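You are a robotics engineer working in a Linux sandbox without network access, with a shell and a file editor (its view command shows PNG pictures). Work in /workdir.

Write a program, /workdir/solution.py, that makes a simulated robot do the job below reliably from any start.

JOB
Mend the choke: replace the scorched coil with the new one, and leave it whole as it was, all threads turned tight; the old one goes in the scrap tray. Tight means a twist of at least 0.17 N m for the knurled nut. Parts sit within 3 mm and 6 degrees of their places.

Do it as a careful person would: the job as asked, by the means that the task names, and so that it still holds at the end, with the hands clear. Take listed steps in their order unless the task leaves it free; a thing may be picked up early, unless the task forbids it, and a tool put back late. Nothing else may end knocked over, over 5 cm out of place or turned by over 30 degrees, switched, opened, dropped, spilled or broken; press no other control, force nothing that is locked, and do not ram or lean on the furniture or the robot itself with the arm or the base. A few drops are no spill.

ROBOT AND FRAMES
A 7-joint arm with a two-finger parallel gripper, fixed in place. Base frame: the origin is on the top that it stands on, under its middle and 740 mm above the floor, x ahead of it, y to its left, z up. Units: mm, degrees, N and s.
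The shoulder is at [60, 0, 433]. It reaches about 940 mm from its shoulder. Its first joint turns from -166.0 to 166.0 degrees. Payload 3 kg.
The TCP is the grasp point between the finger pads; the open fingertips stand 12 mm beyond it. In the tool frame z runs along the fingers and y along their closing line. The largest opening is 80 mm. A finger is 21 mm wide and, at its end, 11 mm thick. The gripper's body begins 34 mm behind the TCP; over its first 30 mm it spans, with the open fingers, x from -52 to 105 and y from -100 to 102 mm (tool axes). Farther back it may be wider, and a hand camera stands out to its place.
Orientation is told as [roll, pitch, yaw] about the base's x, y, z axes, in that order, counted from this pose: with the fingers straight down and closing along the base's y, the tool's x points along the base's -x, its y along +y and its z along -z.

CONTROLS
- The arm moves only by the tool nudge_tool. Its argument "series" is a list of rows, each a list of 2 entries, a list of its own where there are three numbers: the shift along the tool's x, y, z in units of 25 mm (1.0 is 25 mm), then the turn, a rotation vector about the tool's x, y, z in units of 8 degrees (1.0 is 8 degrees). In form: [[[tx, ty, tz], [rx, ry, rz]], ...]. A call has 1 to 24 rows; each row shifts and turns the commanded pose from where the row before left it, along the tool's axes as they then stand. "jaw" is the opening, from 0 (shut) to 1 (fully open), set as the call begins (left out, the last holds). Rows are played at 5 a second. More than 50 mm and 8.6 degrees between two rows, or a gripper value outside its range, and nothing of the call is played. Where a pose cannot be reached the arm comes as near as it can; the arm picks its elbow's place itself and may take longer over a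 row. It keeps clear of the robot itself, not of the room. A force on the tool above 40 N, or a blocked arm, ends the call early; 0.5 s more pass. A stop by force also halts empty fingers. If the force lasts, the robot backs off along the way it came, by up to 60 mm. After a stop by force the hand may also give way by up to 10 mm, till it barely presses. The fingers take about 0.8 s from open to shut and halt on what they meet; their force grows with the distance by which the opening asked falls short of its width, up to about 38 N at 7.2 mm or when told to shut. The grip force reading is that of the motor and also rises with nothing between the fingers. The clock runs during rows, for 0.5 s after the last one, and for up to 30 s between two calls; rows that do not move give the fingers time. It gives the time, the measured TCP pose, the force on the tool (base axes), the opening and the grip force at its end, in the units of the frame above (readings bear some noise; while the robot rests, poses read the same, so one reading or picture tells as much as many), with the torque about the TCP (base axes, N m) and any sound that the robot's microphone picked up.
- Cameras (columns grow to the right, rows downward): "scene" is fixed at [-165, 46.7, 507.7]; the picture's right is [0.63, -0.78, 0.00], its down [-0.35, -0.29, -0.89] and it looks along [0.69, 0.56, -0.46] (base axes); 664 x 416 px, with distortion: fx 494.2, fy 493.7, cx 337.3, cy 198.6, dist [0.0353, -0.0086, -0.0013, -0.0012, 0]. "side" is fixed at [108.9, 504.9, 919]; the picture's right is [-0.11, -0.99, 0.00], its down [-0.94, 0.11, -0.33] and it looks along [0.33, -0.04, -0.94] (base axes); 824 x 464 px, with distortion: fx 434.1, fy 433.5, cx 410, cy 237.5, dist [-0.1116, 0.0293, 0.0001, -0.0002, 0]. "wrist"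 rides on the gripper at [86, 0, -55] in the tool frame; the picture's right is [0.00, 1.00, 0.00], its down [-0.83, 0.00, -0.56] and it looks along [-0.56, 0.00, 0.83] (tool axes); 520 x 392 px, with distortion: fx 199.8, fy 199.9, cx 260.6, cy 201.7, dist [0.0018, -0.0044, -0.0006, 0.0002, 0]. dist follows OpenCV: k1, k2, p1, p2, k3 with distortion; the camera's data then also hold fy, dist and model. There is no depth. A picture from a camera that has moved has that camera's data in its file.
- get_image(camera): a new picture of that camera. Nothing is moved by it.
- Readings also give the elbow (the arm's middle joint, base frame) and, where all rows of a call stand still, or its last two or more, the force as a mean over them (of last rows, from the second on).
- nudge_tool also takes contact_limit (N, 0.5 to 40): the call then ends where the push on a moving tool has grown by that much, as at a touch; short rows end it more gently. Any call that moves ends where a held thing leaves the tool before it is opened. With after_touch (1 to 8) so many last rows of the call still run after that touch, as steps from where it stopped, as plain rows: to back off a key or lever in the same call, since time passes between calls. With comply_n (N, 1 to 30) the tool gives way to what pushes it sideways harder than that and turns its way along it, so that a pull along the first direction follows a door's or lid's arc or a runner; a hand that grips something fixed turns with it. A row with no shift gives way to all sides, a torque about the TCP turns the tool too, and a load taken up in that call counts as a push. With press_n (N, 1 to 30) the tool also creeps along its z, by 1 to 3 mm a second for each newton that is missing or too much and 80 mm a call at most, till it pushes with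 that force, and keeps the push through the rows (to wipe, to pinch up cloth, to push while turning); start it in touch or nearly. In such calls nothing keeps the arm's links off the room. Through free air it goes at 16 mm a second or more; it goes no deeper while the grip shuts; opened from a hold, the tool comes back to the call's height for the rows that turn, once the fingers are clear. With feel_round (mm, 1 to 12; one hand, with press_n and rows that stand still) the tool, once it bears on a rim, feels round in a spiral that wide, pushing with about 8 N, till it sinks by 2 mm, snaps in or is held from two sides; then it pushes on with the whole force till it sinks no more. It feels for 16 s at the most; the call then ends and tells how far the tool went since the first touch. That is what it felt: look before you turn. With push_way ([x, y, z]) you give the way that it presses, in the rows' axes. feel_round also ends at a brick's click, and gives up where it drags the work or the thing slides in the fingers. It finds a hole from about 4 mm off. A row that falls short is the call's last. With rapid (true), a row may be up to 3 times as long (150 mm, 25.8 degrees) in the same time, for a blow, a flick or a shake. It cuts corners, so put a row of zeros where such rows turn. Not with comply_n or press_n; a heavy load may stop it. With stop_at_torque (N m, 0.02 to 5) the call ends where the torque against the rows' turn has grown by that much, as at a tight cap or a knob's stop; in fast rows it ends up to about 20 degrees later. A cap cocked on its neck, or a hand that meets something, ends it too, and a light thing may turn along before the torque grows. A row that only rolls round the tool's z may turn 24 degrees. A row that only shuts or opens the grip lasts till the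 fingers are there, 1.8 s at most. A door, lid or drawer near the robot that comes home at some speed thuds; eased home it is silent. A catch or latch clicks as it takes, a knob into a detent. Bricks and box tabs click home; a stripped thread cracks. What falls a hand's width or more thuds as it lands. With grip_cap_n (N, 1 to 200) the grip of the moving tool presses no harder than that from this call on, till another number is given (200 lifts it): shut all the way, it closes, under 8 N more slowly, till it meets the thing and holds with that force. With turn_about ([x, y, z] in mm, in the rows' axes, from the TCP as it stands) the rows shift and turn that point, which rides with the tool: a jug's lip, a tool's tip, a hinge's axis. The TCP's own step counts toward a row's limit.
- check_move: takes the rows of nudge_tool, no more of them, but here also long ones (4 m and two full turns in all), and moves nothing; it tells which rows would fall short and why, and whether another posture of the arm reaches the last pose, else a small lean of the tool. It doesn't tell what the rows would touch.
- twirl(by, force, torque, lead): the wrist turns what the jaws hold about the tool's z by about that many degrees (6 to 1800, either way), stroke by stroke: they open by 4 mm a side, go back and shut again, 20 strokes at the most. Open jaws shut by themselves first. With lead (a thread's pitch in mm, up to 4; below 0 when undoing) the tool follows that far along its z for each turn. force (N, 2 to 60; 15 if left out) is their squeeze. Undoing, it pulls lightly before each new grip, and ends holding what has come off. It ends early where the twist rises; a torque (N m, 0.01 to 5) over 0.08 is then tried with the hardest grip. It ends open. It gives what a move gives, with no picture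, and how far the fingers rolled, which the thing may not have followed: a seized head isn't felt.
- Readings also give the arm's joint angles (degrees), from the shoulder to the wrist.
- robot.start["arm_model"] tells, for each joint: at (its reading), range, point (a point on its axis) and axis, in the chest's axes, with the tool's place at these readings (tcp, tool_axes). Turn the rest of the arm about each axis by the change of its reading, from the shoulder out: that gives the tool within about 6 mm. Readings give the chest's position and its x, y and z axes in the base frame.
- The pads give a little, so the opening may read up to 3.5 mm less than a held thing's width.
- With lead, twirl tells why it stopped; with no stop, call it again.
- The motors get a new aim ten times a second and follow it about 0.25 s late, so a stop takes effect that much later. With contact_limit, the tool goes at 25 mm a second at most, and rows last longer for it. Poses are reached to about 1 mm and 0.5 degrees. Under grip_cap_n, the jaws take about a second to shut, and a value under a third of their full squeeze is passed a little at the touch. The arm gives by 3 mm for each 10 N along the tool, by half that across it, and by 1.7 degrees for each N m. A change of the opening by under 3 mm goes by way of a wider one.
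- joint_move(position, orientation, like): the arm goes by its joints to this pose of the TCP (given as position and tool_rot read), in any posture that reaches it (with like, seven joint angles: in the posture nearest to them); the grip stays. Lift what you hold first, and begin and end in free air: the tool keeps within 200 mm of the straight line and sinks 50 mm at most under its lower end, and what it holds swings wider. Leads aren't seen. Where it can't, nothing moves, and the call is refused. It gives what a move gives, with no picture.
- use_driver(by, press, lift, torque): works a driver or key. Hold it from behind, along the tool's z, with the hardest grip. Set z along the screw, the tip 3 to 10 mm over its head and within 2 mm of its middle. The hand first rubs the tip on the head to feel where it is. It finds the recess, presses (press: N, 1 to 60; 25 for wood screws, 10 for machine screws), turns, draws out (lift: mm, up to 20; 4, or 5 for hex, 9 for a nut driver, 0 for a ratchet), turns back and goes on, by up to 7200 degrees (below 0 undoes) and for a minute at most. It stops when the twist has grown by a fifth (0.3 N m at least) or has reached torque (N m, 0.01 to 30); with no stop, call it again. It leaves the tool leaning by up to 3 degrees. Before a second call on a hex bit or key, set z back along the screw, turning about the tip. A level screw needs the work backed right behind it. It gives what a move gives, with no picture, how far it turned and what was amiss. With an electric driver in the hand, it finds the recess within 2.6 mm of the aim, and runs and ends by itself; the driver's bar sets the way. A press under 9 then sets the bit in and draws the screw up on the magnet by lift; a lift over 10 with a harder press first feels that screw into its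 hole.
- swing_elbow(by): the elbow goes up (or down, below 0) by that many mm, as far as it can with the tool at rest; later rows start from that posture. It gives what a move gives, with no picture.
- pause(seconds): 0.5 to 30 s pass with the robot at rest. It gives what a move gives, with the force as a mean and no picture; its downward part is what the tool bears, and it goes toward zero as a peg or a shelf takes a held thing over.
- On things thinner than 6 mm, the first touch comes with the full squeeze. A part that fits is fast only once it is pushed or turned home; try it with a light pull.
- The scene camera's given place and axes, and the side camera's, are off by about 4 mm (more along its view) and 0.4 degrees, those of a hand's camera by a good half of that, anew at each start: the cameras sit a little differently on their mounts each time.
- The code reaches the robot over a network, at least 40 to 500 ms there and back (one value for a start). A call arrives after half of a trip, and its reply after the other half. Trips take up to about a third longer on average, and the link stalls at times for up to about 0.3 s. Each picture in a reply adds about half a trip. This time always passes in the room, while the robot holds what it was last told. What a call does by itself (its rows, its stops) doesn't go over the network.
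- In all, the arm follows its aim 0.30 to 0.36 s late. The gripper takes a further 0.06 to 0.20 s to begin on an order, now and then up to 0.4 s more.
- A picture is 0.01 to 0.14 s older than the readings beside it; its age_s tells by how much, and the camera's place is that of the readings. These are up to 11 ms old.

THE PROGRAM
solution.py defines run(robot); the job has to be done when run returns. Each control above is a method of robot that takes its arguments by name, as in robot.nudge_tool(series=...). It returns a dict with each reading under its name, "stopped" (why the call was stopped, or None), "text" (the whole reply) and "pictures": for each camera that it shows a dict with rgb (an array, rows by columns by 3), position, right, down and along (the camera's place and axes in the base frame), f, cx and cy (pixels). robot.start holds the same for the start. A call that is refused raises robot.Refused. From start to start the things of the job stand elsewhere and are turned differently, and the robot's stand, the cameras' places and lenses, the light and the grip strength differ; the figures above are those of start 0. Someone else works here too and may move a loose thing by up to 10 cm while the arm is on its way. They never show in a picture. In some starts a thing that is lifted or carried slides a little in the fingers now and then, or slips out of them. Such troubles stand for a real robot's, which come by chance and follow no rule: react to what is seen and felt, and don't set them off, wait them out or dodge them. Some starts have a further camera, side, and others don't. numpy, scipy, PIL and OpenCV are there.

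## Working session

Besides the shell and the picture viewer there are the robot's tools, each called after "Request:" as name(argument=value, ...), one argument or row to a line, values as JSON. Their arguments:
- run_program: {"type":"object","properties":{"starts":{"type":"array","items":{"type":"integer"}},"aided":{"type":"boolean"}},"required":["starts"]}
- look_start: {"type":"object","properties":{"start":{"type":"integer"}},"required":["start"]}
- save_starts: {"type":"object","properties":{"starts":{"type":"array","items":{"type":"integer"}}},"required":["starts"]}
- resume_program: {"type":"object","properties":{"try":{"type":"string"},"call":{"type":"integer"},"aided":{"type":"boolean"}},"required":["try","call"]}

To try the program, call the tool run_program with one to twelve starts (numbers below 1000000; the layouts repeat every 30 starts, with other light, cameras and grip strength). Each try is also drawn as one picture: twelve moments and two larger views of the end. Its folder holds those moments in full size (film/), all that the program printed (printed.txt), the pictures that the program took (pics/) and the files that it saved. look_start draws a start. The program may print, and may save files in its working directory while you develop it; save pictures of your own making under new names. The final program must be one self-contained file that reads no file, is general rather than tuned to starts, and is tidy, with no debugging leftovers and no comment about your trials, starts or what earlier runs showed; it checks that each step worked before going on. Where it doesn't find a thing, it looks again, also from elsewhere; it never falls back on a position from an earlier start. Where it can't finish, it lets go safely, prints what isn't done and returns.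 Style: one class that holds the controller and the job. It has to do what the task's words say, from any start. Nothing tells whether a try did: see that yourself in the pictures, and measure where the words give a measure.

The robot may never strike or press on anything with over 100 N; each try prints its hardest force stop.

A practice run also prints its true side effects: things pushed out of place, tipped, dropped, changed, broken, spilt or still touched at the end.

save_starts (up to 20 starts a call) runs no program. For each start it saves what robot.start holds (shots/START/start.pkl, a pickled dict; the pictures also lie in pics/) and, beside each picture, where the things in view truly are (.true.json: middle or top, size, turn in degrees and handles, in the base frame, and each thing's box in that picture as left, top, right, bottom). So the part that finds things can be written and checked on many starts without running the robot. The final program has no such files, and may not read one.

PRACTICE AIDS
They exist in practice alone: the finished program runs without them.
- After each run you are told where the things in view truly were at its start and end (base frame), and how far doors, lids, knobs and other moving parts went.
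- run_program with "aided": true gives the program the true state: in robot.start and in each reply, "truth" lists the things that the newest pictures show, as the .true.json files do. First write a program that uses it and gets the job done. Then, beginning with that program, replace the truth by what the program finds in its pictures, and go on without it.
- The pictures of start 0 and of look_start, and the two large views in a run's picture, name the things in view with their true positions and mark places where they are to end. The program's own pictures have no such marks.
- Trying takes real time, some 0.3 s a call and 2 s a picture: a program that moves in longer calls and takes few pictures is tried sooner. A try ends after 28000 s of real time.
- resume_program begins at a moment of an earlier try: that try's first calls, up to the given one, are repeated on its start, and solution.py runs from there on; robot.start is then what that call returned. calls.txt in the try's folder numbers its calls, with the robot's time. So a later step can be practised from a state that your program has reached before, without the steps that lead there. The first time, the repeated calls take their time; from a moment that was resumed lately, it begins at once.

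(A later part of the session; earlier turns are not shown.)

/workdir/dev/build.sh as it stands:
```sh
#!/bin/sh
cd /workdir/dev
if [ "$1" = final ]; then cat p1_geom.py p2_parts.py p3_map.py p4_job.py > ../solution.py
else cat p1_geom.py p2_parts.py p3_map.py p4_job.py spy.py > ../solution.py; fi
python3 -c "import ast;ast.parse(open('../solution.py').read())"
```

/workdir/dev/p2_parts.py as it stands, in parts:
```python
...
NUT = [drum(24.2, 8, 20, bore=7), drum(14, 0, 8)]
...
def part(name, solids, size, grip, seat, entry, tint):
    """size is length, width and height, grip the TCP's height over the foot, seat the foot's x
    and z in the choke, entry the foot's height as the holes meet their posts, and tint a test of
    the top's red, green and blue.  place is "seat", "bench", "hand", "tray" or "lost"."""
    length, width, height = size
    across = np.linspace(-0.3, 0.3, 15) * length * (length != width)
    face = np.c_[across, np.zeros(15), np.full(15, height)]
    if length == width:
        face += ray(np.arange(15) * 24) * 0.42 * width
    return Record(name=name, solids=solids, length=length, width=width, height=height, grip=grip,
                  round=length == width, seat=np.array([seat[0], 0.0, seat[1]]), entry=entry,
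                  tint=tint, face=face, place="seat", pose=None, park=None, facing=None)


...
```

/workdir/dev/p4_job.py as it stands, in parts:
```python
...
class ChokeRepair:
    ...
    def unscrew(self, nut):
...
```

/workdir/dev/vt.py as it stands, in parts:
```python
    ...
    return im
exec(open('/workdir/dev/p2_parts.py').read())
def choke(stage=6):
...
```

```bash
cd /workdir && sed -n 421,900p dev/p4_job.py
```

```text
    def plan_slide(self):
        """The nearest pose of the choke in which both nuts can be turned, with a clear way to it."""
        low, high = room(~self.bench | self.footprints(choke=False)), room(~self.free)
        rim = loop(rectangle(240, 84), 0)[::3, :3]
        origin, facing = spot(self.choke), heading(self.choke)
        least = min(look_up(low, apply(self.choke, rim)).min(), 12)
        best = (np.inf, None)
        for twist in range(-60, 61, 10):
            goals = plan_grid(origin, 160, 8).reshape(-1, 3)
            goals = goals[self.nuts_in_reach(goals, facing + twist, 10)]
            if not len(goals):
                continue
            left = np.array([look_up(low, (origin + share * (goals - origin))[:, None]
                                     + rim @ turn(UP * (facing + share * twist)).T).min(1)
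                             for share in (0.25, 0.5, 0.75, 1)])
            headroom = np.min([look_up(high, goals + ray(facing + twist) * x) for x in STUDS], axis=0)
            cost = (np.linalg.norm(goals - origin, axis=1) + 2.5 * abs(twist)
                    + 2 * np.maximum(25 - left[-1], 0) + 4 * np.maximum(60 - headroom, 0))
            cost[left.min(0) < least] = np.inf
            if cost.min() < best[0]:
                best = (cost.min(), upright(goals[cost.argmin()], facing + twist))
        if best[1] is None:
            raise RuntimeError("there is no room to bring the nuts within reach")
        return best[1]

    # -------------------------------------------------------------------------------- handling

    def slide(self, goal):
        """Slide the whole choke over the bench by its clamp bar, taking some of its weight."""
        self.over_choke()
        shift, twist = spot(goal) - spot(self.choke), wrap(heading(goal) - heading(self.choke), 180)
        ends = [self.choke, upright(spot(goal), heading(self.choke) + twist)]
        grips = {x: [apply(end, [x, 0, 94]) for end in ends] for x in range(-45, 46, 15)}
        along = min(grips, key=lambda x: abs(x) + 10 * sum(
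            abs(radius(point) - np.clip(radius(point), 320, 765)) for point in grips[x]))
        start, end = grips[along]
        yaws = [heading(self.choke) + side for side in (0, 180)]
        yaw = self.nearest_yaw(start, [yaw for yaw in yaws if within_roll(end, yaw + twist) is not None] or yaws)
        self.travel(start + UP * 50, yaw, jaw=0.55)
        if self.lower(start, 6, force=6, fine=4):
            raise Setback("the fingers met something beside the clamp bar")
        self.set_jaw(0)
        if abs(self.reading["opening"] - 24) > 4:
            raise Setback("the fingers missed the clamp bar")
        lift = UP * 9
        moved = self.move(start + lift, step=3)
        moved = moved and self.move(end + lift, yaw + twist, step=min(6, 2 * np.linalg.norm(shift) / (abs(twist) + 0.1) + 0.5))
        self.move(at_height(spot(self.aim), end[2]), step=3)
        self.choke = ends[1] if moved else self.tool() @ inverse(hand_pose(start, yaw)) @ self.choke
        self.choke = upright(at_height(spot(self.choke), 0), heading(self.choke))
        self.set_jaw(44)
        self.over_choke()
        if apart(spot(self.choke), spot(goal)) > 9 or abs(wrap(heading(self.choke) - heading(goal), 180)) > 5:
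            raise Setback("the choke did not slide all the way")

    def bring_in_reach(self):
        if not self.nuts_in_reach(spot(self.choke), heading(self.choke)):
            self.slide(self.plan_slide())

    def seat_yaw(self, part):
        """Bars are held lengthwise; round parts askew, which keeps the camera off the studs."""
        point = apply(self.choke, part.seat)
        if part in self.nuts:
            return float(bearing(point) + ROLL_RANGE[part.place != "seat"])
        sides = (35, 145, 215, 325) if part.round else (0, 180)
        if part.facing is not None and within_roll(point, heading(self.choke) + part.facing) is not None:
            sides = [part.facing]
        return self.nearest_yaw(point, heading(self.choke) + np.array(sides))

    def bench_yaw(self, part, point, circles):
        """The yaw that leaves the hand the most room there, and after that the least to turn."""
        margin = self.margins(part)
        sides = np.arange(0, 360, 15 if part.round else 180) + (0 if part.round else heading(part.pose))
        yaws = [yaw for yaw in (within_roll(point, side) for side in sides) if yaw is not None]
        usual = heading(part.park) if part.park is not None else self.yaw()
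        return max(yaws, key=lambda yaw: min(margin(point, yaw, circles), 5) - 0.02 * abs(wrap(yaw - usual)))

    def grip_point(self, part, foot, yaw):
        """The long bar is held off its middle, so that the camera sees one of its holes."""
        return foot + UP * part.grip - ray(yaw) * (12 if part.length > 200 else 0)

    def close_on(self, part, foot, yaw):
        point = self.grip_point(part, foot, yaw)
        if apart(point, spot(self.aim)) > 1 or spot(self.aim)[2] > point[2] + 40:
            self.glide(point + UP * (part.height - part.grip + 22), yaw, step=20)
        if self.lower(point, 4, force=5) and spot(self.aim)[2] > point[2] + 3:
            raise Setback(f"the fingers came down on something at the {part.name}")
        self.set_jaw(0)
        if not -3 < self.reading["opening"] - part.width < 1.8:
            raise Setback(f"the fingers did not close on the {part.name}")

    def take(self, part, foot):
        self.held, part.place = part, "hand"
        self.in_hand = inverse(self.tool()) @ upright(foot, self.yaw())

    def release(self, place):
        part, pose = self.held, self.tool() @ self.in_hand
        self.held, part.place = None, place
        part.pose = upright(at_height(spot(pose), 4 * (place == "tray")), heading(pose))
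        self.set_jaw(part.width + 14)

    def reach_for_seated(self, part):
        """Hover over a part's seat with the choke in view; gives the foot's place and the yaw."""
        for _ in range(3):
            foot, yaw = apply(self.choke, part.seat), self.seat_yaw(part)
            self.travel(at_height(self.grip_point(part, foot, yaw), 160), yaw, jaw=(part.width + 14) / 80)
            if not self.see_choke([self.look()]):
                self.over_choke()
            elif apart(apply(self.choke, part.seat), foot) < 8:
                return apply(self.choke, part.seat), self.seat_yaw(part)
        raise Setback("the choke does not stay in its place")

    def lift_off(self, part):
        foot, yaw = self.reach_for_seated(part)
        self.close_on(part, foot, yaw)
        part.facing = round(yaw - heading(self.choke))
        self.take(part, foot)
        if not self.move(spot(self.aim) + UP * (part.entry - part.seat[2] + 4), step=5, contact_limit=20):
            raise Setback(f"the {part.name} is stuck")

    def unscrew(self, nut):
        foot, yaw = self.reach_for_nut(nut, 0)
        stroke = np.ptp(ROLL_RANGE)
        for count in range(1, 15):
            self.roll(stroke, lead=min(stroke / 360, max(0, THREAD - nut.off)), jaw=0)
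            nut.off = min(nut.off + stroke / 360, THREAD)
            if abs(self.reading["opening"] - nut.width) > 3:
                raise Setback("the fingers lost the nut")
            if nut.off == THREAD:
                start = spot(self.aim)
                self.play(self.route(self.aim, self.yaw(), start + UP * 4, self.yaw(), 2))
                self.play([self.aim] * 3)
                if self.pull() > -3.5:
                    self.take(nut, at_height(foot, spot(self.tool())[2] - nut.grip))
                    self.glide(start + UP * 14, step=5)
                    return
                self.move(start)
            self.roll(yaw - self.yaw(), jaw=(nut.width + 12) / 80)
        raise RuntimeError("a nut does not come off")

    def reach_for_nut(self, nut, end):
        """Grip a nut on its stud, with the wrist at one end (0 or 1) of its range."""
        for _ in range(3):
            foot = apply(self.choke, nut.seat + UP * nut.off)
            yaw = float(bearing(foot) + ROLL_RANGE[end])
            self.travel(at_height(foot, 160), yaw, jaw=(nut.width + 14) / 80)
            if not self.see_choke([self.look()]):
                self.over_choke()
            if apart(apply(self.choke, nut.seat), foot) < 3:
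                foot = apply(self.choke, nut.seat + UP * nut.off)
                self.close_on(nut, foot, yaw)
                return foot, yaw
        raise Setback("the choke does not stay in its place")

    def pick_up(self, part):
        """Look at a part on the bench from close by, and again if it has moved; then take it."""
        for _ in range(4):
            foot = spot(part.pose)
            yaw = self.bench_yaw(part, foot, ("fingers", "hand"))
            self.travel(self.grip_point(part, foot, yaw) + UP * 85, yaw, jaw=(part.width + 14) / 80)
            if not self.see(part, [self.look()], foot, 130):
                self.hunt(part)
                raise Setback(f"the {part.name} had moved")
            askew = 0 if part.round else wrap(heading(part.pose) - yaw, 180)
            if apart(spot(part.pose), foot) < 12 and abs(askew) < 8:
                self.close_on(part, spot(part.pose), yaw + askew)
                self.take(part, spot(part.pose))
                self.glide(spot(self.aim) + UP * 20, step=10)
                return
        raise Setback(f"the {part.name} does not stay in its place")

    def hand_for(self, foot, yaw):
        """The TCP and yaw that bring the held part's foot to a point, turned to a yaw."""
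        lying = FINGERS_DOWN @ self.in_hand[:3, :3]
        yaw -= 0 if self.held.round else np.degrees(np.arctan2(lying[1, 0], lying[0, 0]))
        return foot - turn(UP * yaw) @ FINGERS_DOWN @ spot(self.in_hand), yaw

    def foot_height(self):
        return spot(self.tool() @ self.in_hand)[2]

    def set_down(self, foot, yaw):
        """Lower the held part until it stands; True if that is at the expected height."""
        point, yaw = self.hand_for(foot, yaw)
        self.travel(point + UP * 45, yaw)
        touched = self.lower(point - UP * 8, 14)
        return touched and abs(self.foot_height() - foot[2]) < 8

    def set_aside(self):
        part = self.held
        if part.park is None or self.margins(part)(spot(part.park), heading(part.park)) < -8:
            self.plan_parking(part)
        foot = spot(part.park)
        if not self.set_down(foot, within_roll(foot, heading(part.park))):
            self.bench &= ~stamp(patch(part.park, part.length, part.width))
            raise Setback(f"the bench is not clear for the {part.name}")
        self.release("bench")

    def insert(self):
        """Put the held part over its posts and down on its seat."""
        part = self.held
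        foot, yaw = apply(self.choke, part.seat), self.seat_yaw(part)
        beside = ray(yaw + 90) * (0 if part.round else 40)
        beside *= 1 if look_up(room(~self.free), foot + beside) > look_up(room(~self.free), foot - beside) else -1
        self.travel(at_height(self.hand_for(foot, yaw)[0] + beside, OVER_CHOKE + part.grip), yaw)
        view = self.look()
        seen = self.see_held(view)
        lying = self.tool() @ self.in_hand
        offset = spot(lying) + UP * part.grip - spot(self.tool())
        if not seen or lying[2, 2] < np.cos(np.radians(3)) or abs(offset[2]) > 5 or np.linalg.norm(offset) > 20:
            self.set_aside()
            raise Setback(f"the {part.name} had slid in the fingers")
        before = foot
        if not self.see_choke([view]):
            self.over_choke()
        foot, yaw = apply(self.choke, part.seat), self.seat_yaw(part)
        if apart(foot, before) > 8:
            raise Setback("the choke had moved")
        foot[2] += THREAD * (part in self.nuts)
        point, yaw = self.hand_for(foot, yaw)
        over = point + UP * (part.entry - foot[2] + 4)
        self.glide(at_height(over, spot(self.aim)[2]), yaw)
        self.glide(over, step=15)
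        for _ in range(4):
            self.lower(over - UP * 7, 7, force=2, fine=1) or self.lower(point - UP * 4, 8)
            if self.foot_height() > foot[2] + 3 and part.round:
                self.play([self.aim] * 2, press_n=8, feel_round=4)
            if self.foot_height() < foot[2] + 3:
                return
            self.glide(over, step=5)
        raise Setback(f"the {part.name} does not go over its posts")

    def turn_nut(self, nut, turns):
        """Run the gripped nut down by so many turns, taking a new grip where the wrist's range ends."""
        goal = nut.off - turns
        while nut.off > goal + 0.01:
            low, high = bearing(spot(self.aim)) + np.array(ROLL_RANGE)
            by = min((nut.off - goal) * 360, high - low)
            if self.yaw() - low < by - 1:
                self.roll(30 * ((high - self.yaw() + 1) // 30), jaw=(nut.width + 12) / 80)
                by = min(by, self.yaw() - low + 1)
            before = self.yaw()
            self.roll(-by, lead=-by / 360, jaw=0)
            if abs(self.reading["opening"] - nut.width) > 3 or before - self.yaw() < 1:
                raise Setback("the fingers lost the nut")
            nut.off -= (before - self.yaw()) / 360

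    def creep(self, nut, twist):
        """Turn the gripped nut on in small steps until it resists with this twist."""
        firm, felt = 0, 0.0
        for _ in range(150):
            if self.yaw() - bearing(spot(self.aim)) < ROLL_RANGE[0] + 8:
                self.roll(270, lead=-0.5, jaw=(nut.width + 12) / 80)
                self.set_jaw(0)
            step = 7 if felt < 0.1 else 3
            self.roll(-step)
            nut.off -= step / 360
            felt = self.reading["torque"][2]
            firm += felt > 0.21
            if felt > twist:
                self.play([self.aim] * 2)
                felt = (felt + self.reading["torque"][2]) / 2
            if felt > twist or firm > 12:
                return
        raise RuntimeError("a nut does not get tight")

    # ------------------------------------------------------------------------------------- job

    def persist(self, step, *arguments):
        """Each step starts from whatever state it finds, so after a setback it is simply redone."""
        for _ in range(8):
            try:
                return step(*arguments)
            except Setback as setback:
                reason = setback
                self.back_off()
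        raise RuntimeError(reason)

    def back_off(self):
        try:
            if not self.held:
                self.set_jaw(min(80, max(self.reading["opening"] + 14, 40)))
            self.rise(OVER_CHOKE + 36)
        except Setback:
            pass

    def take_off(self, part):
        if part.place == "lost":
            self.hunt(part)
        if part.place == "seat":
            self.unscrew(part) if part in self.nuts else self.lift_off(part)
        if part.place == "hand":
            self.set_aside()

    def scrap(self, coil):
        if coil.place == "lost":
            self.hunt(coil)
        if coil.place == "seat":
            self.lift_off(coil)
        elif coil.place == "bench":
            self.pick_up(coil)
        for _ in range(3):
            middle = spot(self.tray.pose)
            foot = around(np.clip(300, radius(middle), radius(middle) + 18), bearing(middle), 4)
            yaw = self.bench_yaw(coil, foot, ("hand",))
            self.travel(at_height(foot, OVER_CHOKE + coil.grip), yaw)
            if not self.see(self.tray, [self.look()], middle, 130):
                self.hunt(self.tray)
            elif apart(spot(self.tray.pose), middle) < 6:
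                if not self.set_down(foot, yaw):
                    raise Setback("the coil did not reach the tray's floor")
                self.release("tray")
                return
        raise Setback("the tray does not stay in its place")

    def put_on(self, part):
        if part.place == "lost":
            self.hunt(part)
        if part.place == "bench":
            self.pick_up(part)
        if part.place == "hand":
            self.insert()
            if part in self.nuts:
                self.held, part.place, part.off = None, "seat", THREAD
                self.turn_nut(part, THREAD - 0.3)
                self.set_jaw(part.width + 14)
                return
            self.release("seat")
        self.rise(160)
        lying = self.see_seated(part, self.look())
        if lying is None or np.linalg.norm(spot(lying)) > 3:
            part.place = "lost"
            raise Setback(f"the {part.name} is not on its seat")

    def tighten(self, nut, twist):
        self.reach_for_nut(nut, 1)
        self.creep(nut, twist)
        self.set_jaw(nut.width + 14)

    def steps(self):
        """The job, step by step; each is named before it is done."""
        yield "finding the choke, the new coil and the tray"
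        self.persist(self.survey)
        leg = self.scorched_leg(self.persist(self.study_choke))
        old_coil, ring = self.coils[leg], self.rings[leg]
        old_coil.name, self.new_coil.seat = "scorched coil", old_coil.seat
        yield "bringing both nuts within reach"
        self.persist(self.bring_in_reach)
        for part in (*self.bars, ring, *self.nuts):
            self.plan_parking(part)
        for nut in self.nuts:
            nut.off = 0.0
        for part in (*self.nuts, *self.bars, ring):
            yield f"taking off the {part.name}"
            self.persist(self.take_off, part)
        yield "putting the scorched coil in the tray"
        self.persist(self.scrap, old_coil)
        for part in (self.new_coil, ring, *reversed(self.bars), *self.nuts):
            yield f"putting on the {part.name}"
            self.persist(self.put_on, part)
            part.park = None
        yield "tightening the nuts"
        first, second = self.nuts
        for nut, twist in ((second, 0.12), (first, TIGHT), (second, TIGHT), (first, TIGHT - 0.04)):
            self.persist(self.tighten, nut, twist)
        yield "sliding the choke back to its place"
        if apart(spot(self.choke), spot(self.home)) > 10 or abs(wrap(heading(self.choke) - heading(self.home))) > 6:
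            self.persist(self.slide, self.home)

    def let_go(self):
        """Put down what is held, open the fingers and lift them clear."""
        if self.held:
            self.persist(self.set_aside)
        self.back_off()
        self.rise(260)

    def run(self):
        doing = None
        try:
            for doing in self.steps():
                pass
            print("The choke is mended and the scorched coil is in the tray.")
        except (RuntimeError, self.robot.Refused) as trouble:
            print(f"Not done: {doing}, and all that follows it: {trouble}.")
        try:
            self.let_go()
        except (RuntimeError, Setback, self.robot.Refused) as trouble:
            print(f"The hand could not be put safely away: {trouble}.")


def run(robot):
    ChokeRepair(robot).run()
```

```bash
cd /workdir && python3 - <<'E'
import re
p='dev/p4_job.py'; s=open(p).read()
s=s.replace("if part in self.nuts:","if part.threaded:").replace("self.unscrew(part) if part in self.nuts else","self.unscrew(part) if part.threaded else").replace("(part in self.nuts)","part.threaded")
s=s.replace("""        for nut in self.nuts:
            nut.off = 0.0
""","")
open(p,'w').write(s)
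p='dev/p2_parts.py'; s=open(p).read()
s=s.replace("""tint=tint, face=face, place="seat", pose=None, park=None, facing=None)""","""tint=tint, face=face, threaded=solids is NUT, off=0.0,
                  place="seat", pose=None, park=None, facing=None)""")
open(p,'w').write(s)
E
grep -n "in self.nuts" dev/p4_job.py; dev/build.sh; ls runs | tail -3
```

```text
011_start7
011_start8
011_start9
```

Request:
run_program(
  starts=[7,13],
  aided=true,
)

```text
start 7: the program ran to its end; ended at 453 s after 239 calls; force stops 0; side effects: none; picture: runs/012_start7/film.png
truly, at the start (base frame, mm): choke core middle [669.0, -39.0, 57.0], turned -140.0 degrees; red choke coil middle [714.0, 0.0, 39.0], turned -140.0 degrees; spacer ring middle [714.0, 0.0, 62.0], turned -140.0 degrees; new coil middle [379.0, 51.0, 17.0], turned -1.0 degrees; spacer ring middle [669.0, -39.0, 62.0], turned -140.0 degrees; blue choke coil middle [623.0, -78.0, 39.0], turned -140.0 degrees; spacer ring middle [623.0, -78.0, 62.0], turned -140.0 degrees; iron yoke middle [669.0, -39.0, 74.0], turned -140.0 degrees; insulating bar middle [669.0, -39.0, 86.0], turned -140.0 degrees; clamp bar middle [669.0, -39.0, 96.0], turned -140.0 degrees; knurled nut middle [746.0, 27.0, 111.0], turned -140.0 degrees; knurled nut middle [591.0, -105.0, 111.0], turned -140.0 degrees; scorched coil middle [669.0, -39.0, 39.0], turned -140.0 degrees; scrap tray top [204.0, -131.0, 4.0], turned -164.0 degrees; leaflet middle [583.0, -306.0, 133.0], turned 178.0 degrees; scrap tray middle [204.0, -131.0, 15.0], turned -164.0 degrees
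truly, at the end (base frame, mm): choke core middle [668.0, -39.0, 57.0], turned -140.0 degrees; red choke coil middle [714.0, 0.0, 39.0], turned -140.0 degrees; spacer ring middle [714.0, 0.0, 62.0], turned -140.0 degrees; new coil middle [669.0, -39.0, 39.0], turned 34.0 degrees; spacer ring middle [668.0, -40.0, 62.0], turned -140.0 degrees; blue choke coil middle [623.0, -78.0, 39.0], turned -140.0 degrees; spacer ring middle [623.0, -78.0, 62.0], turned -140.0 degrees; iron yoke middle [868.0, -49.0, 7.0], turned -58.0 degrees; insulating bar middle [550.0, 30.0, 5.0], turned 165.0 degrees; clamp bar middle [600.0, 90.0, 5.0], turned -180.0 degrees; knurled nut middle [651.0, 50.0, 10.0], turned -149.0 degrees; knurled nut middle [530.0, -42.0, 10.0], turned -136.0 degrees; scorched coil middle [217.0, -148.0, 21.0], turned -164.0 degrees; scrap tray top [204.0, -131.0, 4.0], turned -164.0 degrees; wire reel middle [890.0, -400.0, 40.0], turned -160.0 degrees; leaflet middle [583.0, -306.0, 133.0], turned 178.0 degrees
Not done: putting on the iron yoke, and all that follows it: the fingers came down on something at the iron yoke.

start 13: the program ran to its end; ended at 835 s after 458 calls; force stops 0; side effects: none; picture: runs/012_start13/film.png
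truly, at the start (base frame, mm): choke core middle [565.0, 424.0, 57.0], turned -82.0 degrees; red choke coil middle [557.0, 484.0, 39.0], turned -82.0 degrees; spacer ring middle [557.0, 484.0, 62.0], turned -82.0 degrees; new coil middle [346.0, 407.0, 17.0], turned 94.0 degrees; spacer ring middle [565.0, 424.0, 62.0], turned -82.0 degrees; blue choke coil middle [574.0, 365.0, 39.0], turned -82.0 degrees; spacer ring middle [574.0, 365.0, 62.0], turned -82.0 degrees; iron yoke middle [565.0, 424.0, 74.0], turned -82.0 degrees; insulating bar middle [565.0, 424.0, 86.0], turned -82.0 degrees; clamp bar middle [565.0, 424.0, 96.0], turned -82.0 degrees; knurled nut middle [551.0, 525.0, 111.0], turned -82.0 degrees; knurled nut middle [580.0, 323.0, 111.0], turned -82.0 degrees; scorched coil middle [565.0, 424.0, 39.0], turned -82.0 degrees; scrap tray top [411.0, 243.0, 4.0], turned -114.0 degrees; scrap tray middle [411.0, 243.0, 15.0], turned -114.0 degrees
truly, at the end (base frame, mm): choke core middle [565.0, 424.0, 57.0], turned -82.0 degrees; red choke coil middle [556.0, 484.0, 39.0], turned -82.0 degrees; spacer ring middle [556.0, 484.0, 62.0], turned -82.0 degrees; new coil middle [565.0, 425.0, 39.0], turned 77.0 degrees; spacer ring middle [565.0, 425.0, 62.0], turned -82.0 degrees; blue choke coil middle [573.0, 365.0, 39.0], turned -82.0 degrees; spacer ring middle [573.0, 365.0, 62.0], turned -82.0 degrees; iron yoke middle [565.0, 424.0, 74.0], turned -82.0 degrees; insulating bar middle [565.0, 425.0, 86.0], turned -82.0 degrees; clamp bar middle [565.0, 424.0, 96.0], turned -82.0 degrees; knurled nut middle [550.0, 525.0, 111.0], turned 106.0 degrees; knurled nut middle [579.0, 323.0, 111.0], turned 118.0 degrees; scorched coil middle [411.0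, 241.0, 21.0], turned -80.0 degrees; scrap tray top [411.0, 243.0, 4.0], turned -114.0 degrees; leaflet middle [816.0, 218.0, 133.0], turned -138.0 degrees; scrap tray middle [411.0, 243.0, 15.0], turned -114.0 degrees
The choke is mended and the scorched coil is in the tray.
```

```bash
cd /workdir && cut -c1-190 runs/012_start7/log.txt | sed -n 1,175p
```

```text
> survey
 #1 1s n1 [ 404.5 -227.2  389.6] 0 e [ 0.   0.3 -0.4] [ 0.  0. -0.] F [ 0.6 -0.5 -0.6] T-0.03 op 80.0 j3 -28  
 > first_bearing
   = -38.23
 > swing [ 382.1 -253.7  390. ] -128.23
 #3 look
 #4 6s n4 [ 382.2 -253.1  390. ] -38 e [0.2 0.2 0. ] [0.3 0.2 0.2] F [0.3 0.5 0.3] T0.01 op 80.0 j3 -9  
 #5 look
 #6 8s n4 [ 381.9 -252.8  390.1] 52 e [-0.1  0.5  0.1] [0.  0.2 0.2] F [-0.7 -0.5  0.4] T0.02 op 80.0 j3 -23  
 #7 look
 #8 10s n4 [ 382.2 -253.3  390.1] 142 e [0.2 0.  0.1] [ 0.  -0.   0.1] F [-0.5  0.5 -0.2] T-0.02 op 80.0 j3 -38  
 #9 look
 > see_choke [view,view,view,view] [ 452.7 -309.4    0. ] 400 [2,2,3,0.20,0.20,0.20]
   = <[669.9 -38.4   0. ] 40.3> ERR [ 0.9  0.6 -0.5] yaw 0.3 tilt 0 [(0.64, 3235), (0.19, 3488), (0.64, 3234)]
 > see scrap tray [view,view,view,view] [ 452.7 -309.4    0. ] 450
   = True <[ 204.  -135.4    0. ] 16.4> ERR [-0.  -4.4 -0. ] yaw 0.4 tilt 0 [(0.46, 1240), '138/55/48', (0.46, 1241), '138/55/48', (0.46, 1239), '138/55/48', (0.47, 1241), '138/55/48', (0.47
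 > see new coil [view,view,view,view] [ 452.7 -309.4    0. ] 450
   = True <[379.   51.7   0. ] 0.0> ERR [0.  0.7 0. ] yaw 1.0 tilt 0 [(0.78, 314), '193/178/79', (0.78, 314), '193/178/79', (0.37, 580), '100/107/100']
> study_choke
 #10 22s n9 [671.5 -39.6 330.7] 142 e [ 1.6 -1.2  0.7] [ 0.4 -0.  -0.1] F [ 0.3 -0.1 -0.7] T-0.01 op 80.0 j3 -24 jaw=1 
 #11 look
 > see_choke [view]
   = <[668.1 -39.8   0. ] 40.4> ERR [-0.9 -0.8 -0.5] yaw 0.4 tilt 0 [(0.58, 1072), (0.58, 1072), (0.4, 1074), (0.57, 1072)]
 #12 25s n4 [667.1 -38.7 173.1] 130 e [-1.   1.1 -1.9] [ 0.2  0.1 -0. ] F [-0.1 -0.3  0.3] T-0.02 op 80.0 j3 -20  
 #13 look
 #14 26s n4 [667.1 -40.8 174.3] 40 e [-0.6 -1.5  0.1] [ 0.1  0.2 -0.1] F [ 0.2 -0.3 -0.4] T-0.04 op 80.0 j3 -36  
 #15 28s n1 [667.4 -39.5 174.6] 40 e [-0.7  0.3 -0.4] [0.1 0.3 0.1] F [0.6 0.4 0.3] T0.01 op 80.0 j3 -36  
 #16 look
 #17 30s n4 [667.2 -40.1 175.9] -50 e [-0.7 -0.4  1. ] [ 0.2 -0.2 -0.2] F [-0.4 -0.2  0. ] T0.04 op 80.0 j3 -49  
 #18 31s n1 [668.1 -39.6 175.8] -50 e [0.  0.2 0.8] [ 0.1 -0.   0.1] F [ 0.7 -0.1  0.2] T0.01 op 80.0 j3 -49  
 #19 look
  = <[668.6 -39.    0. ] 40.2> ERR [-0.4 -0.  -0.5] yaw 0.2 tilt 0 [(0.69, 3034)]
> scorched_leg [view,view,view]
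  = 1
> plan_parking clamp bar
  = <[600.  90.   0.] 0.0>
> plan_parking insulating bar
  = <[550.  30.   0.] -15.0>
> plan_parking iron yoke
  = <[ 800. -110.    0.] 120.0>
> plan_parking spacer ring
  = <[ 730. -110.    0.] 135.0>
> plan_parking knurled nut
  = <[530. -40.   0.] -45.0>
> plan_parking knurled nut
  = <[650.  50.   0.] -45.0>
> take_off knurled nut
 > unscrew knurled nut
  > reach_for_nut knurled nut 0
   #20 35s n3 [667.8 -39.2 175.2] -102 e [-0.3  0.5  0. ] [-0.2  0.  -0.3] F [-0.6  0.6  1.4] T0.02 op 80.0 j3 -56  
   #21 36s n3 [ 591.6 -105.9  161.7] -109 e [ 0.9 -1.1  1.7] [-0.1 -0.3  0.2] F [-0.2  0.   0.8] T0.01 op 38.9 j3 -58 jaw=0.48 
   #22 look
   > see_choke [view]
     = <[669.  -39.4   0. ] 40.1> ERR [ 0.  -0.4 -0.5] yaw 0.1 tilt 0 [(0.6, 652), (0.26, 604), (0.28, 508), (0.21, 690)]
   #23 39s n1 [ 592.2 -104.9  143.9] -109 e [1.2 0.2 0.9] [-0.2 -0.  -0.1] F [-0.8  0.2 -0.9] T-0.02 op 38.9 j3 -56  
   #24 41s n7 [ 591.1 -105.   116.9] -109 e [0.1 0.1 0.4] [-0.2 -0.  -0.2] F [ 0.   0.3 -0.4] T0.00 op 38.9 j3 -52 contact_limit=5 
   #25 42s n2 [ 590.9 -104.8  116.9] -109 e [-0.1  0.3  0.4] [-0.2 -0.  -0.2] F [-0.2  0.1  0.3] T-0.05 op 24.1 j3 -52 jaw=0.00 
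  #26 46s n15 [ 591.2 -105.1  117.6] 191 e [0.2 0.  0.3] [-0.1 -0.2 -0. ] F [ 1.  -0.5 -0.2] T0.03 op 24.1 j3 -1 jaw=0 
  #27 50s n14 [ 590.5 -104.9  116.9] -109 e [-0.5  0.2 -0.4] [-0.  -0.1 -0.5] F [-0.3  0.2  0.7] T0.03 op 36.2 j3 -49 jaw=0.45 
  #28 54s n15 [ 590.7 -104.8  117.7] 191 e [-0.3  0.3 -0.5] [-0.1 -0.1  0.6] F [ 3.5 -0.5 -0.8] T-0.03 op 24.0 j3 4 jaw=0 
  #29 58s n14 [ 591.5 -104.7  118.5] -109 e [0.5 0.4 0.3] [-0.  -0.1 -0.5] F [-0.5 -0.8 -1.1] T0.01 op 36.1 j3 -47 jaw=0.45 
  #30 62s n15 [ 591.  -105.   118.8] 191 e [ 0.   0.1 -0.2] [-0.2 -0.2 -0. ] F [-0.6  0.   0. ] T0.00 op 24.2 j3 6 jaw=0 
  #31 65s n14 [ 590.6 -104.1  119.2] -109 e [-0.4  1.   0.2] [-0.1  0.  -0.4] F [ 0.4  1.3 -0.1] T0.03 op 36.0 j3 -45 jaw=0.45 
  #32 69s n15 [ 591.  -104.9  119.8] 191 e [ 0.   0.2 -0. ] [ 0.  -0.2  0.3] F [ 3.4 -2.7 -0.7] T-0.04 op 24.2 j3 7 jaw=0 
  #33 74s n14 [ 590.8 -105.   119.2] -109 e [-0.2  0.1 -0.6] [-0.1 -0.2 -0.6] F [ 0.1 -0.2 -0.5] T-0.05 op 36.1 j3 -44 jaw=0.45 
  #34 77s n15 [ 591.  -104.8  119.8] 191 e [ 0.   0.3 -0.9] [-0.2 -0.1 -0.1] F [-0.8 -2.2  0.9] T0.00 op 24.1 j3 7 jaw=0 
  #35 81s n14 [ 589.7 -104.4  120.2] -109 e [-1.3  0.7 -0.5] [-0.1 -0.1 -0.4] F [ 0.3  0.  -0.2] T-0.02 op 36.1 j3 -45 jaw=0.45 
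  #36 85s n15 [ 590.1 -104.7  121.3] 191 e [-0.9  0.4 -0.2] [-0.2 -0.  -0.1] F [ 0.9 -0.5 -1.9] T-0.02 op 24.0 j3 8 jaw=0 
  #37 89s n14 [ 590.  -105.   120.9] -109 e [-1.   0.1 -0.6] [-0.2 -0.  -0.3] F [-0.2  0.7  1.1] T-0.01 op 36.2 j3 -43 jaw=0.45 
  #38 93s n15 [ 589.8 -104.7  121.8] 191 e [-1.2  0.4 -0.5] [-0.2  0.1  0.4] F [-3.6  0.3  0.6] T0.00 op 24.1 j3 9 jaw=0 
  #39 97s n14 [ 590.8 -104.5  121.9] -109 e [-0.2  0.6 -0.4] [ 0.1 -0.1 -0.3] F [-0.4  0.   0.4] T-0.02 op 35.9 j3 -44 jaw=0.45 
  #40 101s n15 [ 590.6 -104.5  122.2] 191 e [-0.4  0.6 -0.3] [ 0.2  0.  -0.1] F [ 0.  -0.1 -0.3] T0.03 op 24.0 j3 8 jaw=0 
  #41 102s n2 [ 590.1 -104.6  125.7] 191 e [-0.9  0.5 -0.8] [ 0.1 -0.1 -0.2] F [ 3.  -0.3 -1.8] T-0.01 op 24.0 j3 9  
  #42 103s n3 [ 590.1 -104.7  125.8] 191 e [-0.9  0.4 -0.7] [ 0.1 -0.1 -0.2] F [ 2.6  0.1 -1.1] T0.02 op 24.0 j3 9  
  #43 104s n2 [ 589.9 -105.1  136.3] 191 e [-1.1  0.  -0.2] [ 0.2  0.  -0.2] F [ 1.3 -1.1 -0.4] T0.02 op 24.0 j3 9  
 > set_aside
  #44 105s n1 [ 589.9 -105.1  143.4] 191 e [-0.9  0.  -0.1] [ 0.2  0.1 -0.2] F [ 1.2  0.4 -0.2] T0.00 op 24.0 j3 10  
  #46 113s n29 [530.5 -41.2 143.3] -45 e [ 0.4 -0.2 -0.2] [0.  0.3 0. ] F [ 0.4  0.1 -1.1] T0.01 op 24.0 j3 -35  
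  #47 115s n3 [531.1 -43.2  59.3] -45 e [ 1.  -2.2 -1.2] [ 0.1 -0.1  0. ] F [-0.3  0.  -0.8] T0.00 op 24.0 j3 -21  
  #48 118s n16 [530.2 -41.3  15.2] -45 e [ 0.1 -0.3  7.7] [ 0.1 -0.1  0. ] F [0.  0.5 0.2] T0.01 op 24.0 j3 -15 contact_limit=3.00 STOP stopped in row 14: the force on the tool changed by as
  #49 120s n2 [530.2 -41.3  15.2] -45 e [0. 0. 0.] [0. 0. 0.] F [ 0.3 -0.  -0.1] T-0.04 op 37.9 j3 -15 jaw=0.48 
> take_off knurled nut
 > unscrew knurled nut
  > reach_for_nut knurled nut 0
   #50 121s n4 [530.1 -41.1 159.9] -45 e [-0.1  0.2 -0.1] [ 0.1 -0.1 -0. ] F [ 0.5  0.3 -0.3] T0.02 op 37.9 j3 -36  
   #51 122s n3 [531.1 -41.1 160.1] -96 e [1.  0.  0.2] [-0.3  0.1 -0.4] F [-0.4  1.  -0.5] T0.03 op 37.9 j3 -45  
   #52 124s n6 [745.7  28.4 159.8] -96 e [-1.3  2.1 -0.2] [-0.4  0.2 -0.1] F [0.1 1.4 0.3] T0.01 op 37.9 j3 -40 jaw=0.48 
   #53 look
   > see_choke [view]
     = <[668.  -38.5   0. ] 40.0> ERR [-0.   0.5 -0.5] yaw 0.0 tilt 0 [(0.65, 948), (0.17, 996), (0.65, 948), (0.16, 1008)]
   #54 127s n1 [746.2  27.3 143. ] -96 e [0.1 0.2 0. ] [-0.2  0.  -0.1] F [-0.1  0.1 -0.6] T0.01 op 37.9 j3 -40  
   #55 129s n7 [746.8  27.2 115.8] -96 e [ 0.7  0.1 -0.7] [-0.3  0.  -0.1] F [-0.1  0.3 -0.1] T-0.02 op 37.9 j3 -38 contact_limit=5 
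   #56 130s n2 [746.3  27.1 115.6] -96 e [ 0.2 -0.  -0.9] [0.2 0.2 0. ] F [-1.9 -0.1  0.1] T-0.03 op 23.5 j3 -37 jaw=0.00 
  #57 134s n15 [746.5  27.1 116.5] 204 e [ 0.4 -0.  -0.8] [ 0.1 -0.2  0.3] F [-1.9  1.4  0.3] T-0.02 op 23.5 j3 15 jaw=0 
  #58 138s n14 [746.7  25.9 116.8] -96 e [ 0.6 -1.2 -0.5] [ 0.2 -0.   0. ] F [-0.5  0.5  0.3] T0.03 op 36.6 j3 -37 jaw=0.45 
  #59 142s n15 [745.2  26.4 117.7] 204 e [-0.9 -0.7 -0.5] [-0.  -0.2  0.8] F [-5.4  0.1  2.4] T0.00 op 23.4 j3 15 jaw=0 
  #60 146s n14 [745.9  27.1 117.4] -96 e [-0.2 -0.  -0.8] [-0.  -0.2  0. ] F [ 0.3 -0.2 -0.2] T-0.01 op 36.8 j3 -37 jaw=0.45 
  #61 150s n15 [746.5  26.9 118.3] 204 e [ 0.4 -0.2 -0.7] [-0.  -0.2  0.5] F [-2.6  2.1  2.2] T-0.01 op 23.5 j3 16 jaw=0 
  #62 154s n14 [746.7  26.  118.2] -96 e [ 0.6 -1.1 -0.8] [ 0.1  0.1 -0.1] F [-0.2 -0.5 -0.4] T-0.01 op 36.7 j3 -37 jaw=0.45 
  #63 158s n15 [745.7  26.6 119.1] 204 e [-0.4 -0.5 -0.7] [ 0.1 -0.   0.5] F [-3.2  0.2  0.6] T-0.02 op 23.7 j3 16 jaw=0 
  #64 162s n14 [746.5  26.3 119.5] -96 e [ 0.4 -0.8 -0.3] [ 0.   0.1 -0.2] F [-0.3  0.   0. ] T0.01 op 36.8 j3 -38 jaw=0.45 
  #65 166s n15 [745.8  26.6 120.3] 204 e [-0.3 -0.5 -0.4] [0.  0.1 0.6] F [-5.1  1.3  2.4] T-0.02 op 23.4 j3 15 jaw=0 
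  #66 170s n14 [746.5  26.5 120. ] -96 e [ 0.4 -0.6 -0.7] [0. 0. 0.] F [ 0.2 -0.1 -0.1] T0.02 op 36.5 j3 -37 jaw=0.45 
  #67 174s n15 [745.8  26.7 120.6] 204 e [-0.3 -0.4 -0.9] [0.  0.  0.6] F [-4.3  1.2  0.2] T-0.01 op 23.7 j3 16 jaw=0 
  #68 177s n14 [745.9  26.3 120.3] -96 e [-0.2 -0.8 -1.2] [ 0.1 -0.1 -0.2] F [ 0.4 -0.6 -0.1] T0.01 op 36.9 j3 -38 jaw=0.45 
  #69 182s n15 [745.6  26.6 121.3] 204 e [-0.5 -0.5 -1. ] [-0.  -0.1  0.7] F [-3.4  1.6  1. ] T0.03 op 23.8 j3 15 jaw=0 
  #70 186s n14 [747.1  27.  121.5] -96 e [ 1.  -0.1 -0.8] [ 0.2 -0.2  0. ] F [-0.3 -0.1 -0.8] T-0.01 op 36.8 j3 -38 jaw=0.45 
  #71 190s n15 [746.6  26.9 121.8] 204 e [ 0.5 -0.2 -0.7] [-0.1 -0.   0.4] F [-0.6  1.6 -0.5] T-0.01 op 23.5 j3 15 jaw=0 
  #72 191s n2 [747.1  26.6 125.9] 204 e [ 1.  -0.5 -0.6] [-0.1 -0.   0.3] F [-0.2  0.5 -0.7] T-0.01 op 23.5 j3 15  
  #73 192s n3 [747.1  26.7 125.7] 204 e [ 1.  -0.4 -0.8] [-0.1 -0.   0.3] F [-0.5  0.2 -0.2] T0.00 op 23.5 j3 15  
  #74 194s n2 [747.4  25.6 135.4] 204 e [ 1.3 -1.5 -1.1] [-0.1 -0.   0.3] F [-0.1  0.4 -0.7] T0.00 op 23.5 j3 16  
 > set_aside
  #75 195s n1 [747.1  25.7 142.5] 204 e [ 0.7 -1.  -1. ] [-0.1 -0.   0.2] F [-0.6  1.1 -0.5] T-0.03 op 23.5 j3 16  
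  #77 202s n30 [650.1  50.1 142.7] -45 e [ 0.  -1.  -0.8] [0.2 0.1 0.3] F [ 0.7  0.5 -0.9] T-0.03 op 23.5 j3 -30  
  #78 203s n3 [650.7  50.6  61.2] -45 e [ 0.6 -0.5  0.7] [0.2 0.1 0.3] F [ 0.1 -0.1 -1.5] T0.01 op 23.5 j3 -24  
  #79 207s n16 [650.7  50.3  14.9] -45 e [ 0.6 -0.8  7.4] [0.2 0.1 0.2] F [0.7 0.7 0.3] T0.00 op 23.5 j3 -21 contact_limit=3.00 STOP stopped in row 14: the force on the tool changed by as mu
  #80 208s n2 [650.7  50.3  14.8] -45 e [ 0.   0.  -0.1] [0. 0. 0.] F [-0.1  0.2 -0.1] T0.00 op 38.6 j3 -21 jaw=0.48 
> take_off clamp bar
 > lift_off clamp bar
  #81 210s n4 [648.2  49.5 160. ] -45 e [-2.5 -0.8  0. ] [-0.3 -0.1 -0.5] F [ 0.2 -0.2  0.6] T-0.01 op 38.6 j3 -32  
  #82 211s n4 [649.  51. 160.] 40 e [0.3 1.3 0. ] [-0.1 -0.1  0.4] F [-0.3  0.7 -0.2] T-0.01 op 38.6 j3 -16  
  #83 212s n3 [660.  -43.8 159.9] 40 e [ 1.2  2.4 -0.1] [ 0.2 -0.1  0.2] F [ 0.2 -0.4  1. ] T-0.01 op 38.6 j3 -17 jaw=0.47 
  #84 look
  > see_choke [view]
    = <[668.5 -39.2   0. ] 40.1> ERR [ 0.5 -0.2 -0.5] yaw 0.1 tilt 0 [(0.69, 666), (0.69, 665), (0.47, 687), (0.5, 568)]
  #85 215s n2 [661.4 -46.3 122.2] 40 e [ 2.1  0.6 -0.8] [0.1 0.1 0.1] F [ 0.2 -0.2  0.8] T0.01 op 38.6 j3 -15  
  #86 217s n5 [659.5 -46.7 104.3] 40 e [ 0.2  0.2 -0.2] [ 0.1  0.1 -0. ] F [0.5 1.  0.9] T0.02 op 38.6 j3 -14 contact_limit=5 
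  #87 218s n2 [659.6 -46.9 104.2] 40 e [ 0.3  0.  -0.3] [0.1 0.1 0.1] F [-0.2 -0.   0.2] T0.00 op 23.1 j3 -14 jaw=0.00 
  #88 220s n6 [659.6 -46.6 130.1] 40 e [ 0.3  0.3 -0.4] [ 0.1  0.1 -0. ] F [ 0.3 -0.5 -1.9] T-0.01 op 23.1 j3 -15 contact_limit=20 
 > set_aside
  #89 221s n1 [659.5 -46.6 141. ] 40 e [ 0.2  0.3 -0.5] [0.1 0.1 0.1] F [ 0.5 -0.1 -1.6] T0.00 op 23.1 j3 -16  
  #90 222s n5 [589.7  92.3 140.8] 0 e [ 1.4  2.4 -0.7] [-0.4  0.2  0.1] F [-0.4  1.  -1.5] T0.02 op 23.1 j3 -22  
  #91 224s n3 [588.9  90.7  56.5] 0 e [ 0.6  0.8 -1.7] [ 0.2 -0.1 -0.2] F [ 0.2 -0.7 -1.8] T0.00 op 23.1 j3 -15  
  #92 227s n16 [587.9  89.8  13. ] 0 e [-0.4 -0.1  7.8] [ 0.2 -0.1 -0.1] F [-0.7  0.1  1.9] T0.00 op 23.1 j3 -11 contact_limit=3.00 STOP stopped in row 14: the force on the tool changed by a
  #93 229s n2 [587.9  89.8  12.9] 0 e [ 0.   0.  -0.1] [-0.   0.  -0.1] F [ 0.1  0.2 -0. ] T0.00 op 38.5 j3 -11 jaw=0.47 
> take_off insulating bar
 > lift_off insulating bar
  #94 230s n4 [588.5  89.5 159.2] 0 e [ 0.6 -0.3 -0.8] [-0.4  0.2 -0.1] F [0.9 0.2 0.3] T-0.03 op 38.5 j3 -25  
  #95 232s n5 [668.3 -38.1 159.5] 40 e [-0.2  1.1 -0.5] [ 0.2 -0.1  0.4] F [ 0.3 -0.3  0. ] T-0.01 op 36.4 j3 -18 jaw=0.45 
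  #96 look
  > see_choke [view]
    = <[668.7 -38.9   0. ] 40.1> ERR [ 0.7  0.1 -0.5] yaw 0.1 tilt 0 [(0.65, 927), (0.65, 927), (0.38, 877), (0.42, 823)]
  #97 234s n3 [669.2 -39.9 113.2] 40 e [ 0.5 -1.   0.2] [ 0.2 -0.2  0.2] F [ 0.2 -0.6  0.4] T0.01 op 36.4 j3 -15  
  #98 236s n5 [669.2 -38.9  95.1] 40 e [0.5 0.  0.6] [ 0.1 -0.2  0.1] F [ 0.6 -1.   0.6] T0.03 op 36.4 j3 -14 contact_limit=5 
  #99 237s n2 [669.2 -38.8  95. ] 40 e [0.5 0.1 0.5] [0.1 0.3 0.1] F [-0.2  0.2  0.1] T0.00 op 20.9 j3 -14 jaw=0.00 
  #100 239s n3 [669.2 -38.  105.6] 40 e [0.5 0.9 0.1] [0.1 0.3 0.1] F [-0.5  0.  -1. ] T-0.03 op 20.9 j3 -15 contact_limit=20 
 > set_aside
  #101 240s n2 [668.7 -38.4 142. ] 40 e [0.  0.5 0.5] [0.1 0.3 0.1] F [-1.1  0.6  0.3] T-0.03 op 20.9 j3 -16  
  #102 242s n7 [551.4  29.2 142.1] -15 e [ 1.  -0.5  0.6] [-0.2 -0.1 -0.1] F [ 0.8 -0.4 -0.4] T-0.01 op 20.9 j3 -26  
  #103 243s n3 [550.4  30.1  60. ] -15 e [0.  0.4 1. ] [-0.2 -0.1 -0. ] F [ 0.8 -0.2 -0.1] T-0.01 op 20.9 j3 -16  
  #104 247s n15 [551.   30.   14.1] -15 e [0.6 0.3 8.1] [-0.2 -0.  -0. ] F [ 1.4 -0.1 -0.2] T0.02 op 20.9 j3 -11 contact_limit=3.00 STOP stopped in row 13: the force on the tool changed by a
  #105 248s n2 [551.   30.1  14.1] -15 e [0.  0.1 0. ] [-0.   0.   0.1] F [-0.  -0.2 -0.2] T0.01 op 36.3 j3 -11 jaw=0.45 
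> take_off iron yoke
 > lift_off iron yoke
  #106 250s n4 [550.5  29.  160.1] -15 e [-0.5 -1.   0.1] [ 0.3  0.  -0. ] F [ 0.6 -0.6 -0.1] T0.01 op 36.3 j3 -28  
  #107 251s n3 [550.9  29.7 160. ] 40 e [ 0.3  0.5 -0.1] [-0.2  0.3  0. ] F [ 0.   0.1 -0.3] T-0.01 op 36.3 j3 -19  
  #108 252s n4 [668.8 -40.3 161.1] 40 e [ 0.1 -1.4  1.1] [ 0.   0.4 -0.1] F [0.3 0.2 0.3] T-0.01 op 40.1 j3 -18 jaw=0.50 
  #109 look
  > see_choke [view]
    = <[668.7 -39.1   0. ] 40.0> ERR [ 0.7 -0.1 -0.5] yaw 0.0 tilt 0 [(0.68, 864), (0.68, 865), (0.14, 961), (0.39, 880)]
  #110 255s n3 [668.7 -38.7 103.1] 40 e [0.  0.4 0.1] [ 0.1 -0.2 -0. ] F [ 0.1  0.4 -0.5] T0.02 op 40.1 j3 -16  
  #111 257s n6 [668.4 -38.6  81. ] 40 e [-0.3  0.5  0. ] [ 0.1 -0.2 -0. ] F [-0.5  0.5 -0.5] T-0.01 op 40.1 j3 -14 contact_limit=5 
  #112 258s n2 [668.4 -38.6  81.2] 40 e [-0.3  0.5  0.2] [ 0.1 -0.2 -0. ] F [-0.1 -0.1  0.4] T-0.05 op 25.8 j3 -14 jaw=0.00 
  #113 260s n5 [669.3 -38.1 105.2] 40 e [ 0.6  1.  -0.8] [ 0.1 -0.2 -0. ] F [-0.1  0.  -3.6] T-0.01 op 25.8 j3 -15 contact_limit=20 
 > set_aside
  #114 261s n2 [668.7 -38.2 142. ] 40 e [0.  0.9 0. ] [ 0.1 -0.2 -0. ] F [ 1.   0.4 -3.4] T0.00 op 25.8 j3 -17  
  #115 264s n10 [ 800.4 -108.9  142. ] 120 e [1.  1.2 0. ] [-0.  -0.1 -0.3] F [ 0.   0.2 -3.3] T0.00 op 25.8 j3 -2  
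  #116 265s n3 [ 800.3 -108.4   60.2] 120 e [0.9 1.7 1. ] [-0.1 -0.1  0.1] F [ 0.1  0.1 -4.4] T-0.03 op 25.8 j3 -1  
  #117 268s n15 [ 799.3 -108.3   14. ] 120 e [-0.1  1.8  7.8] [-0.1  0.1  0.1] F [ 0.5 -0.3 -2.5] T0.02 op 25.8 j3 -1 contact_limit=3.00 STOP stopped in row 14: the force on the tool changed
  #118 270s n2 [ 799.3 -108.2   14. ] 120 e [0.  0.1 0. ] [-0.  -0.   0.1] F [-0.1 -0.2 -0.6] T0.04 op 39.8 j3 -1 jaw=0.50 
> take_off spacer ring
 > lift_off spacer ring
  #119 271s n4 [ 797.3 -109.7  160.7] 120 e [-2.  -1.4  0.7] [-0.1  0.1  0.1] F [0.1 0.  0.6] T-0.02 op 39.8 j3 0  
  #120 272s n2 [ 798.2 -109.3  160.6] 75 e [0.5 0.1 0. ] [-0.1 -0.1 -0.4] F [-0.4  0.  -0.6] T0.02 op 39.8 j3 -9  
  #121 274s n4 [670.6 -40.1 161.4] 75 e [ 1.9 -1.   1.4] [-0.2 -0.3 -0.3] F [-0.5  0.5  0.9] T-0.01 op 47.6 j3 -9 jaw=0.60 
```

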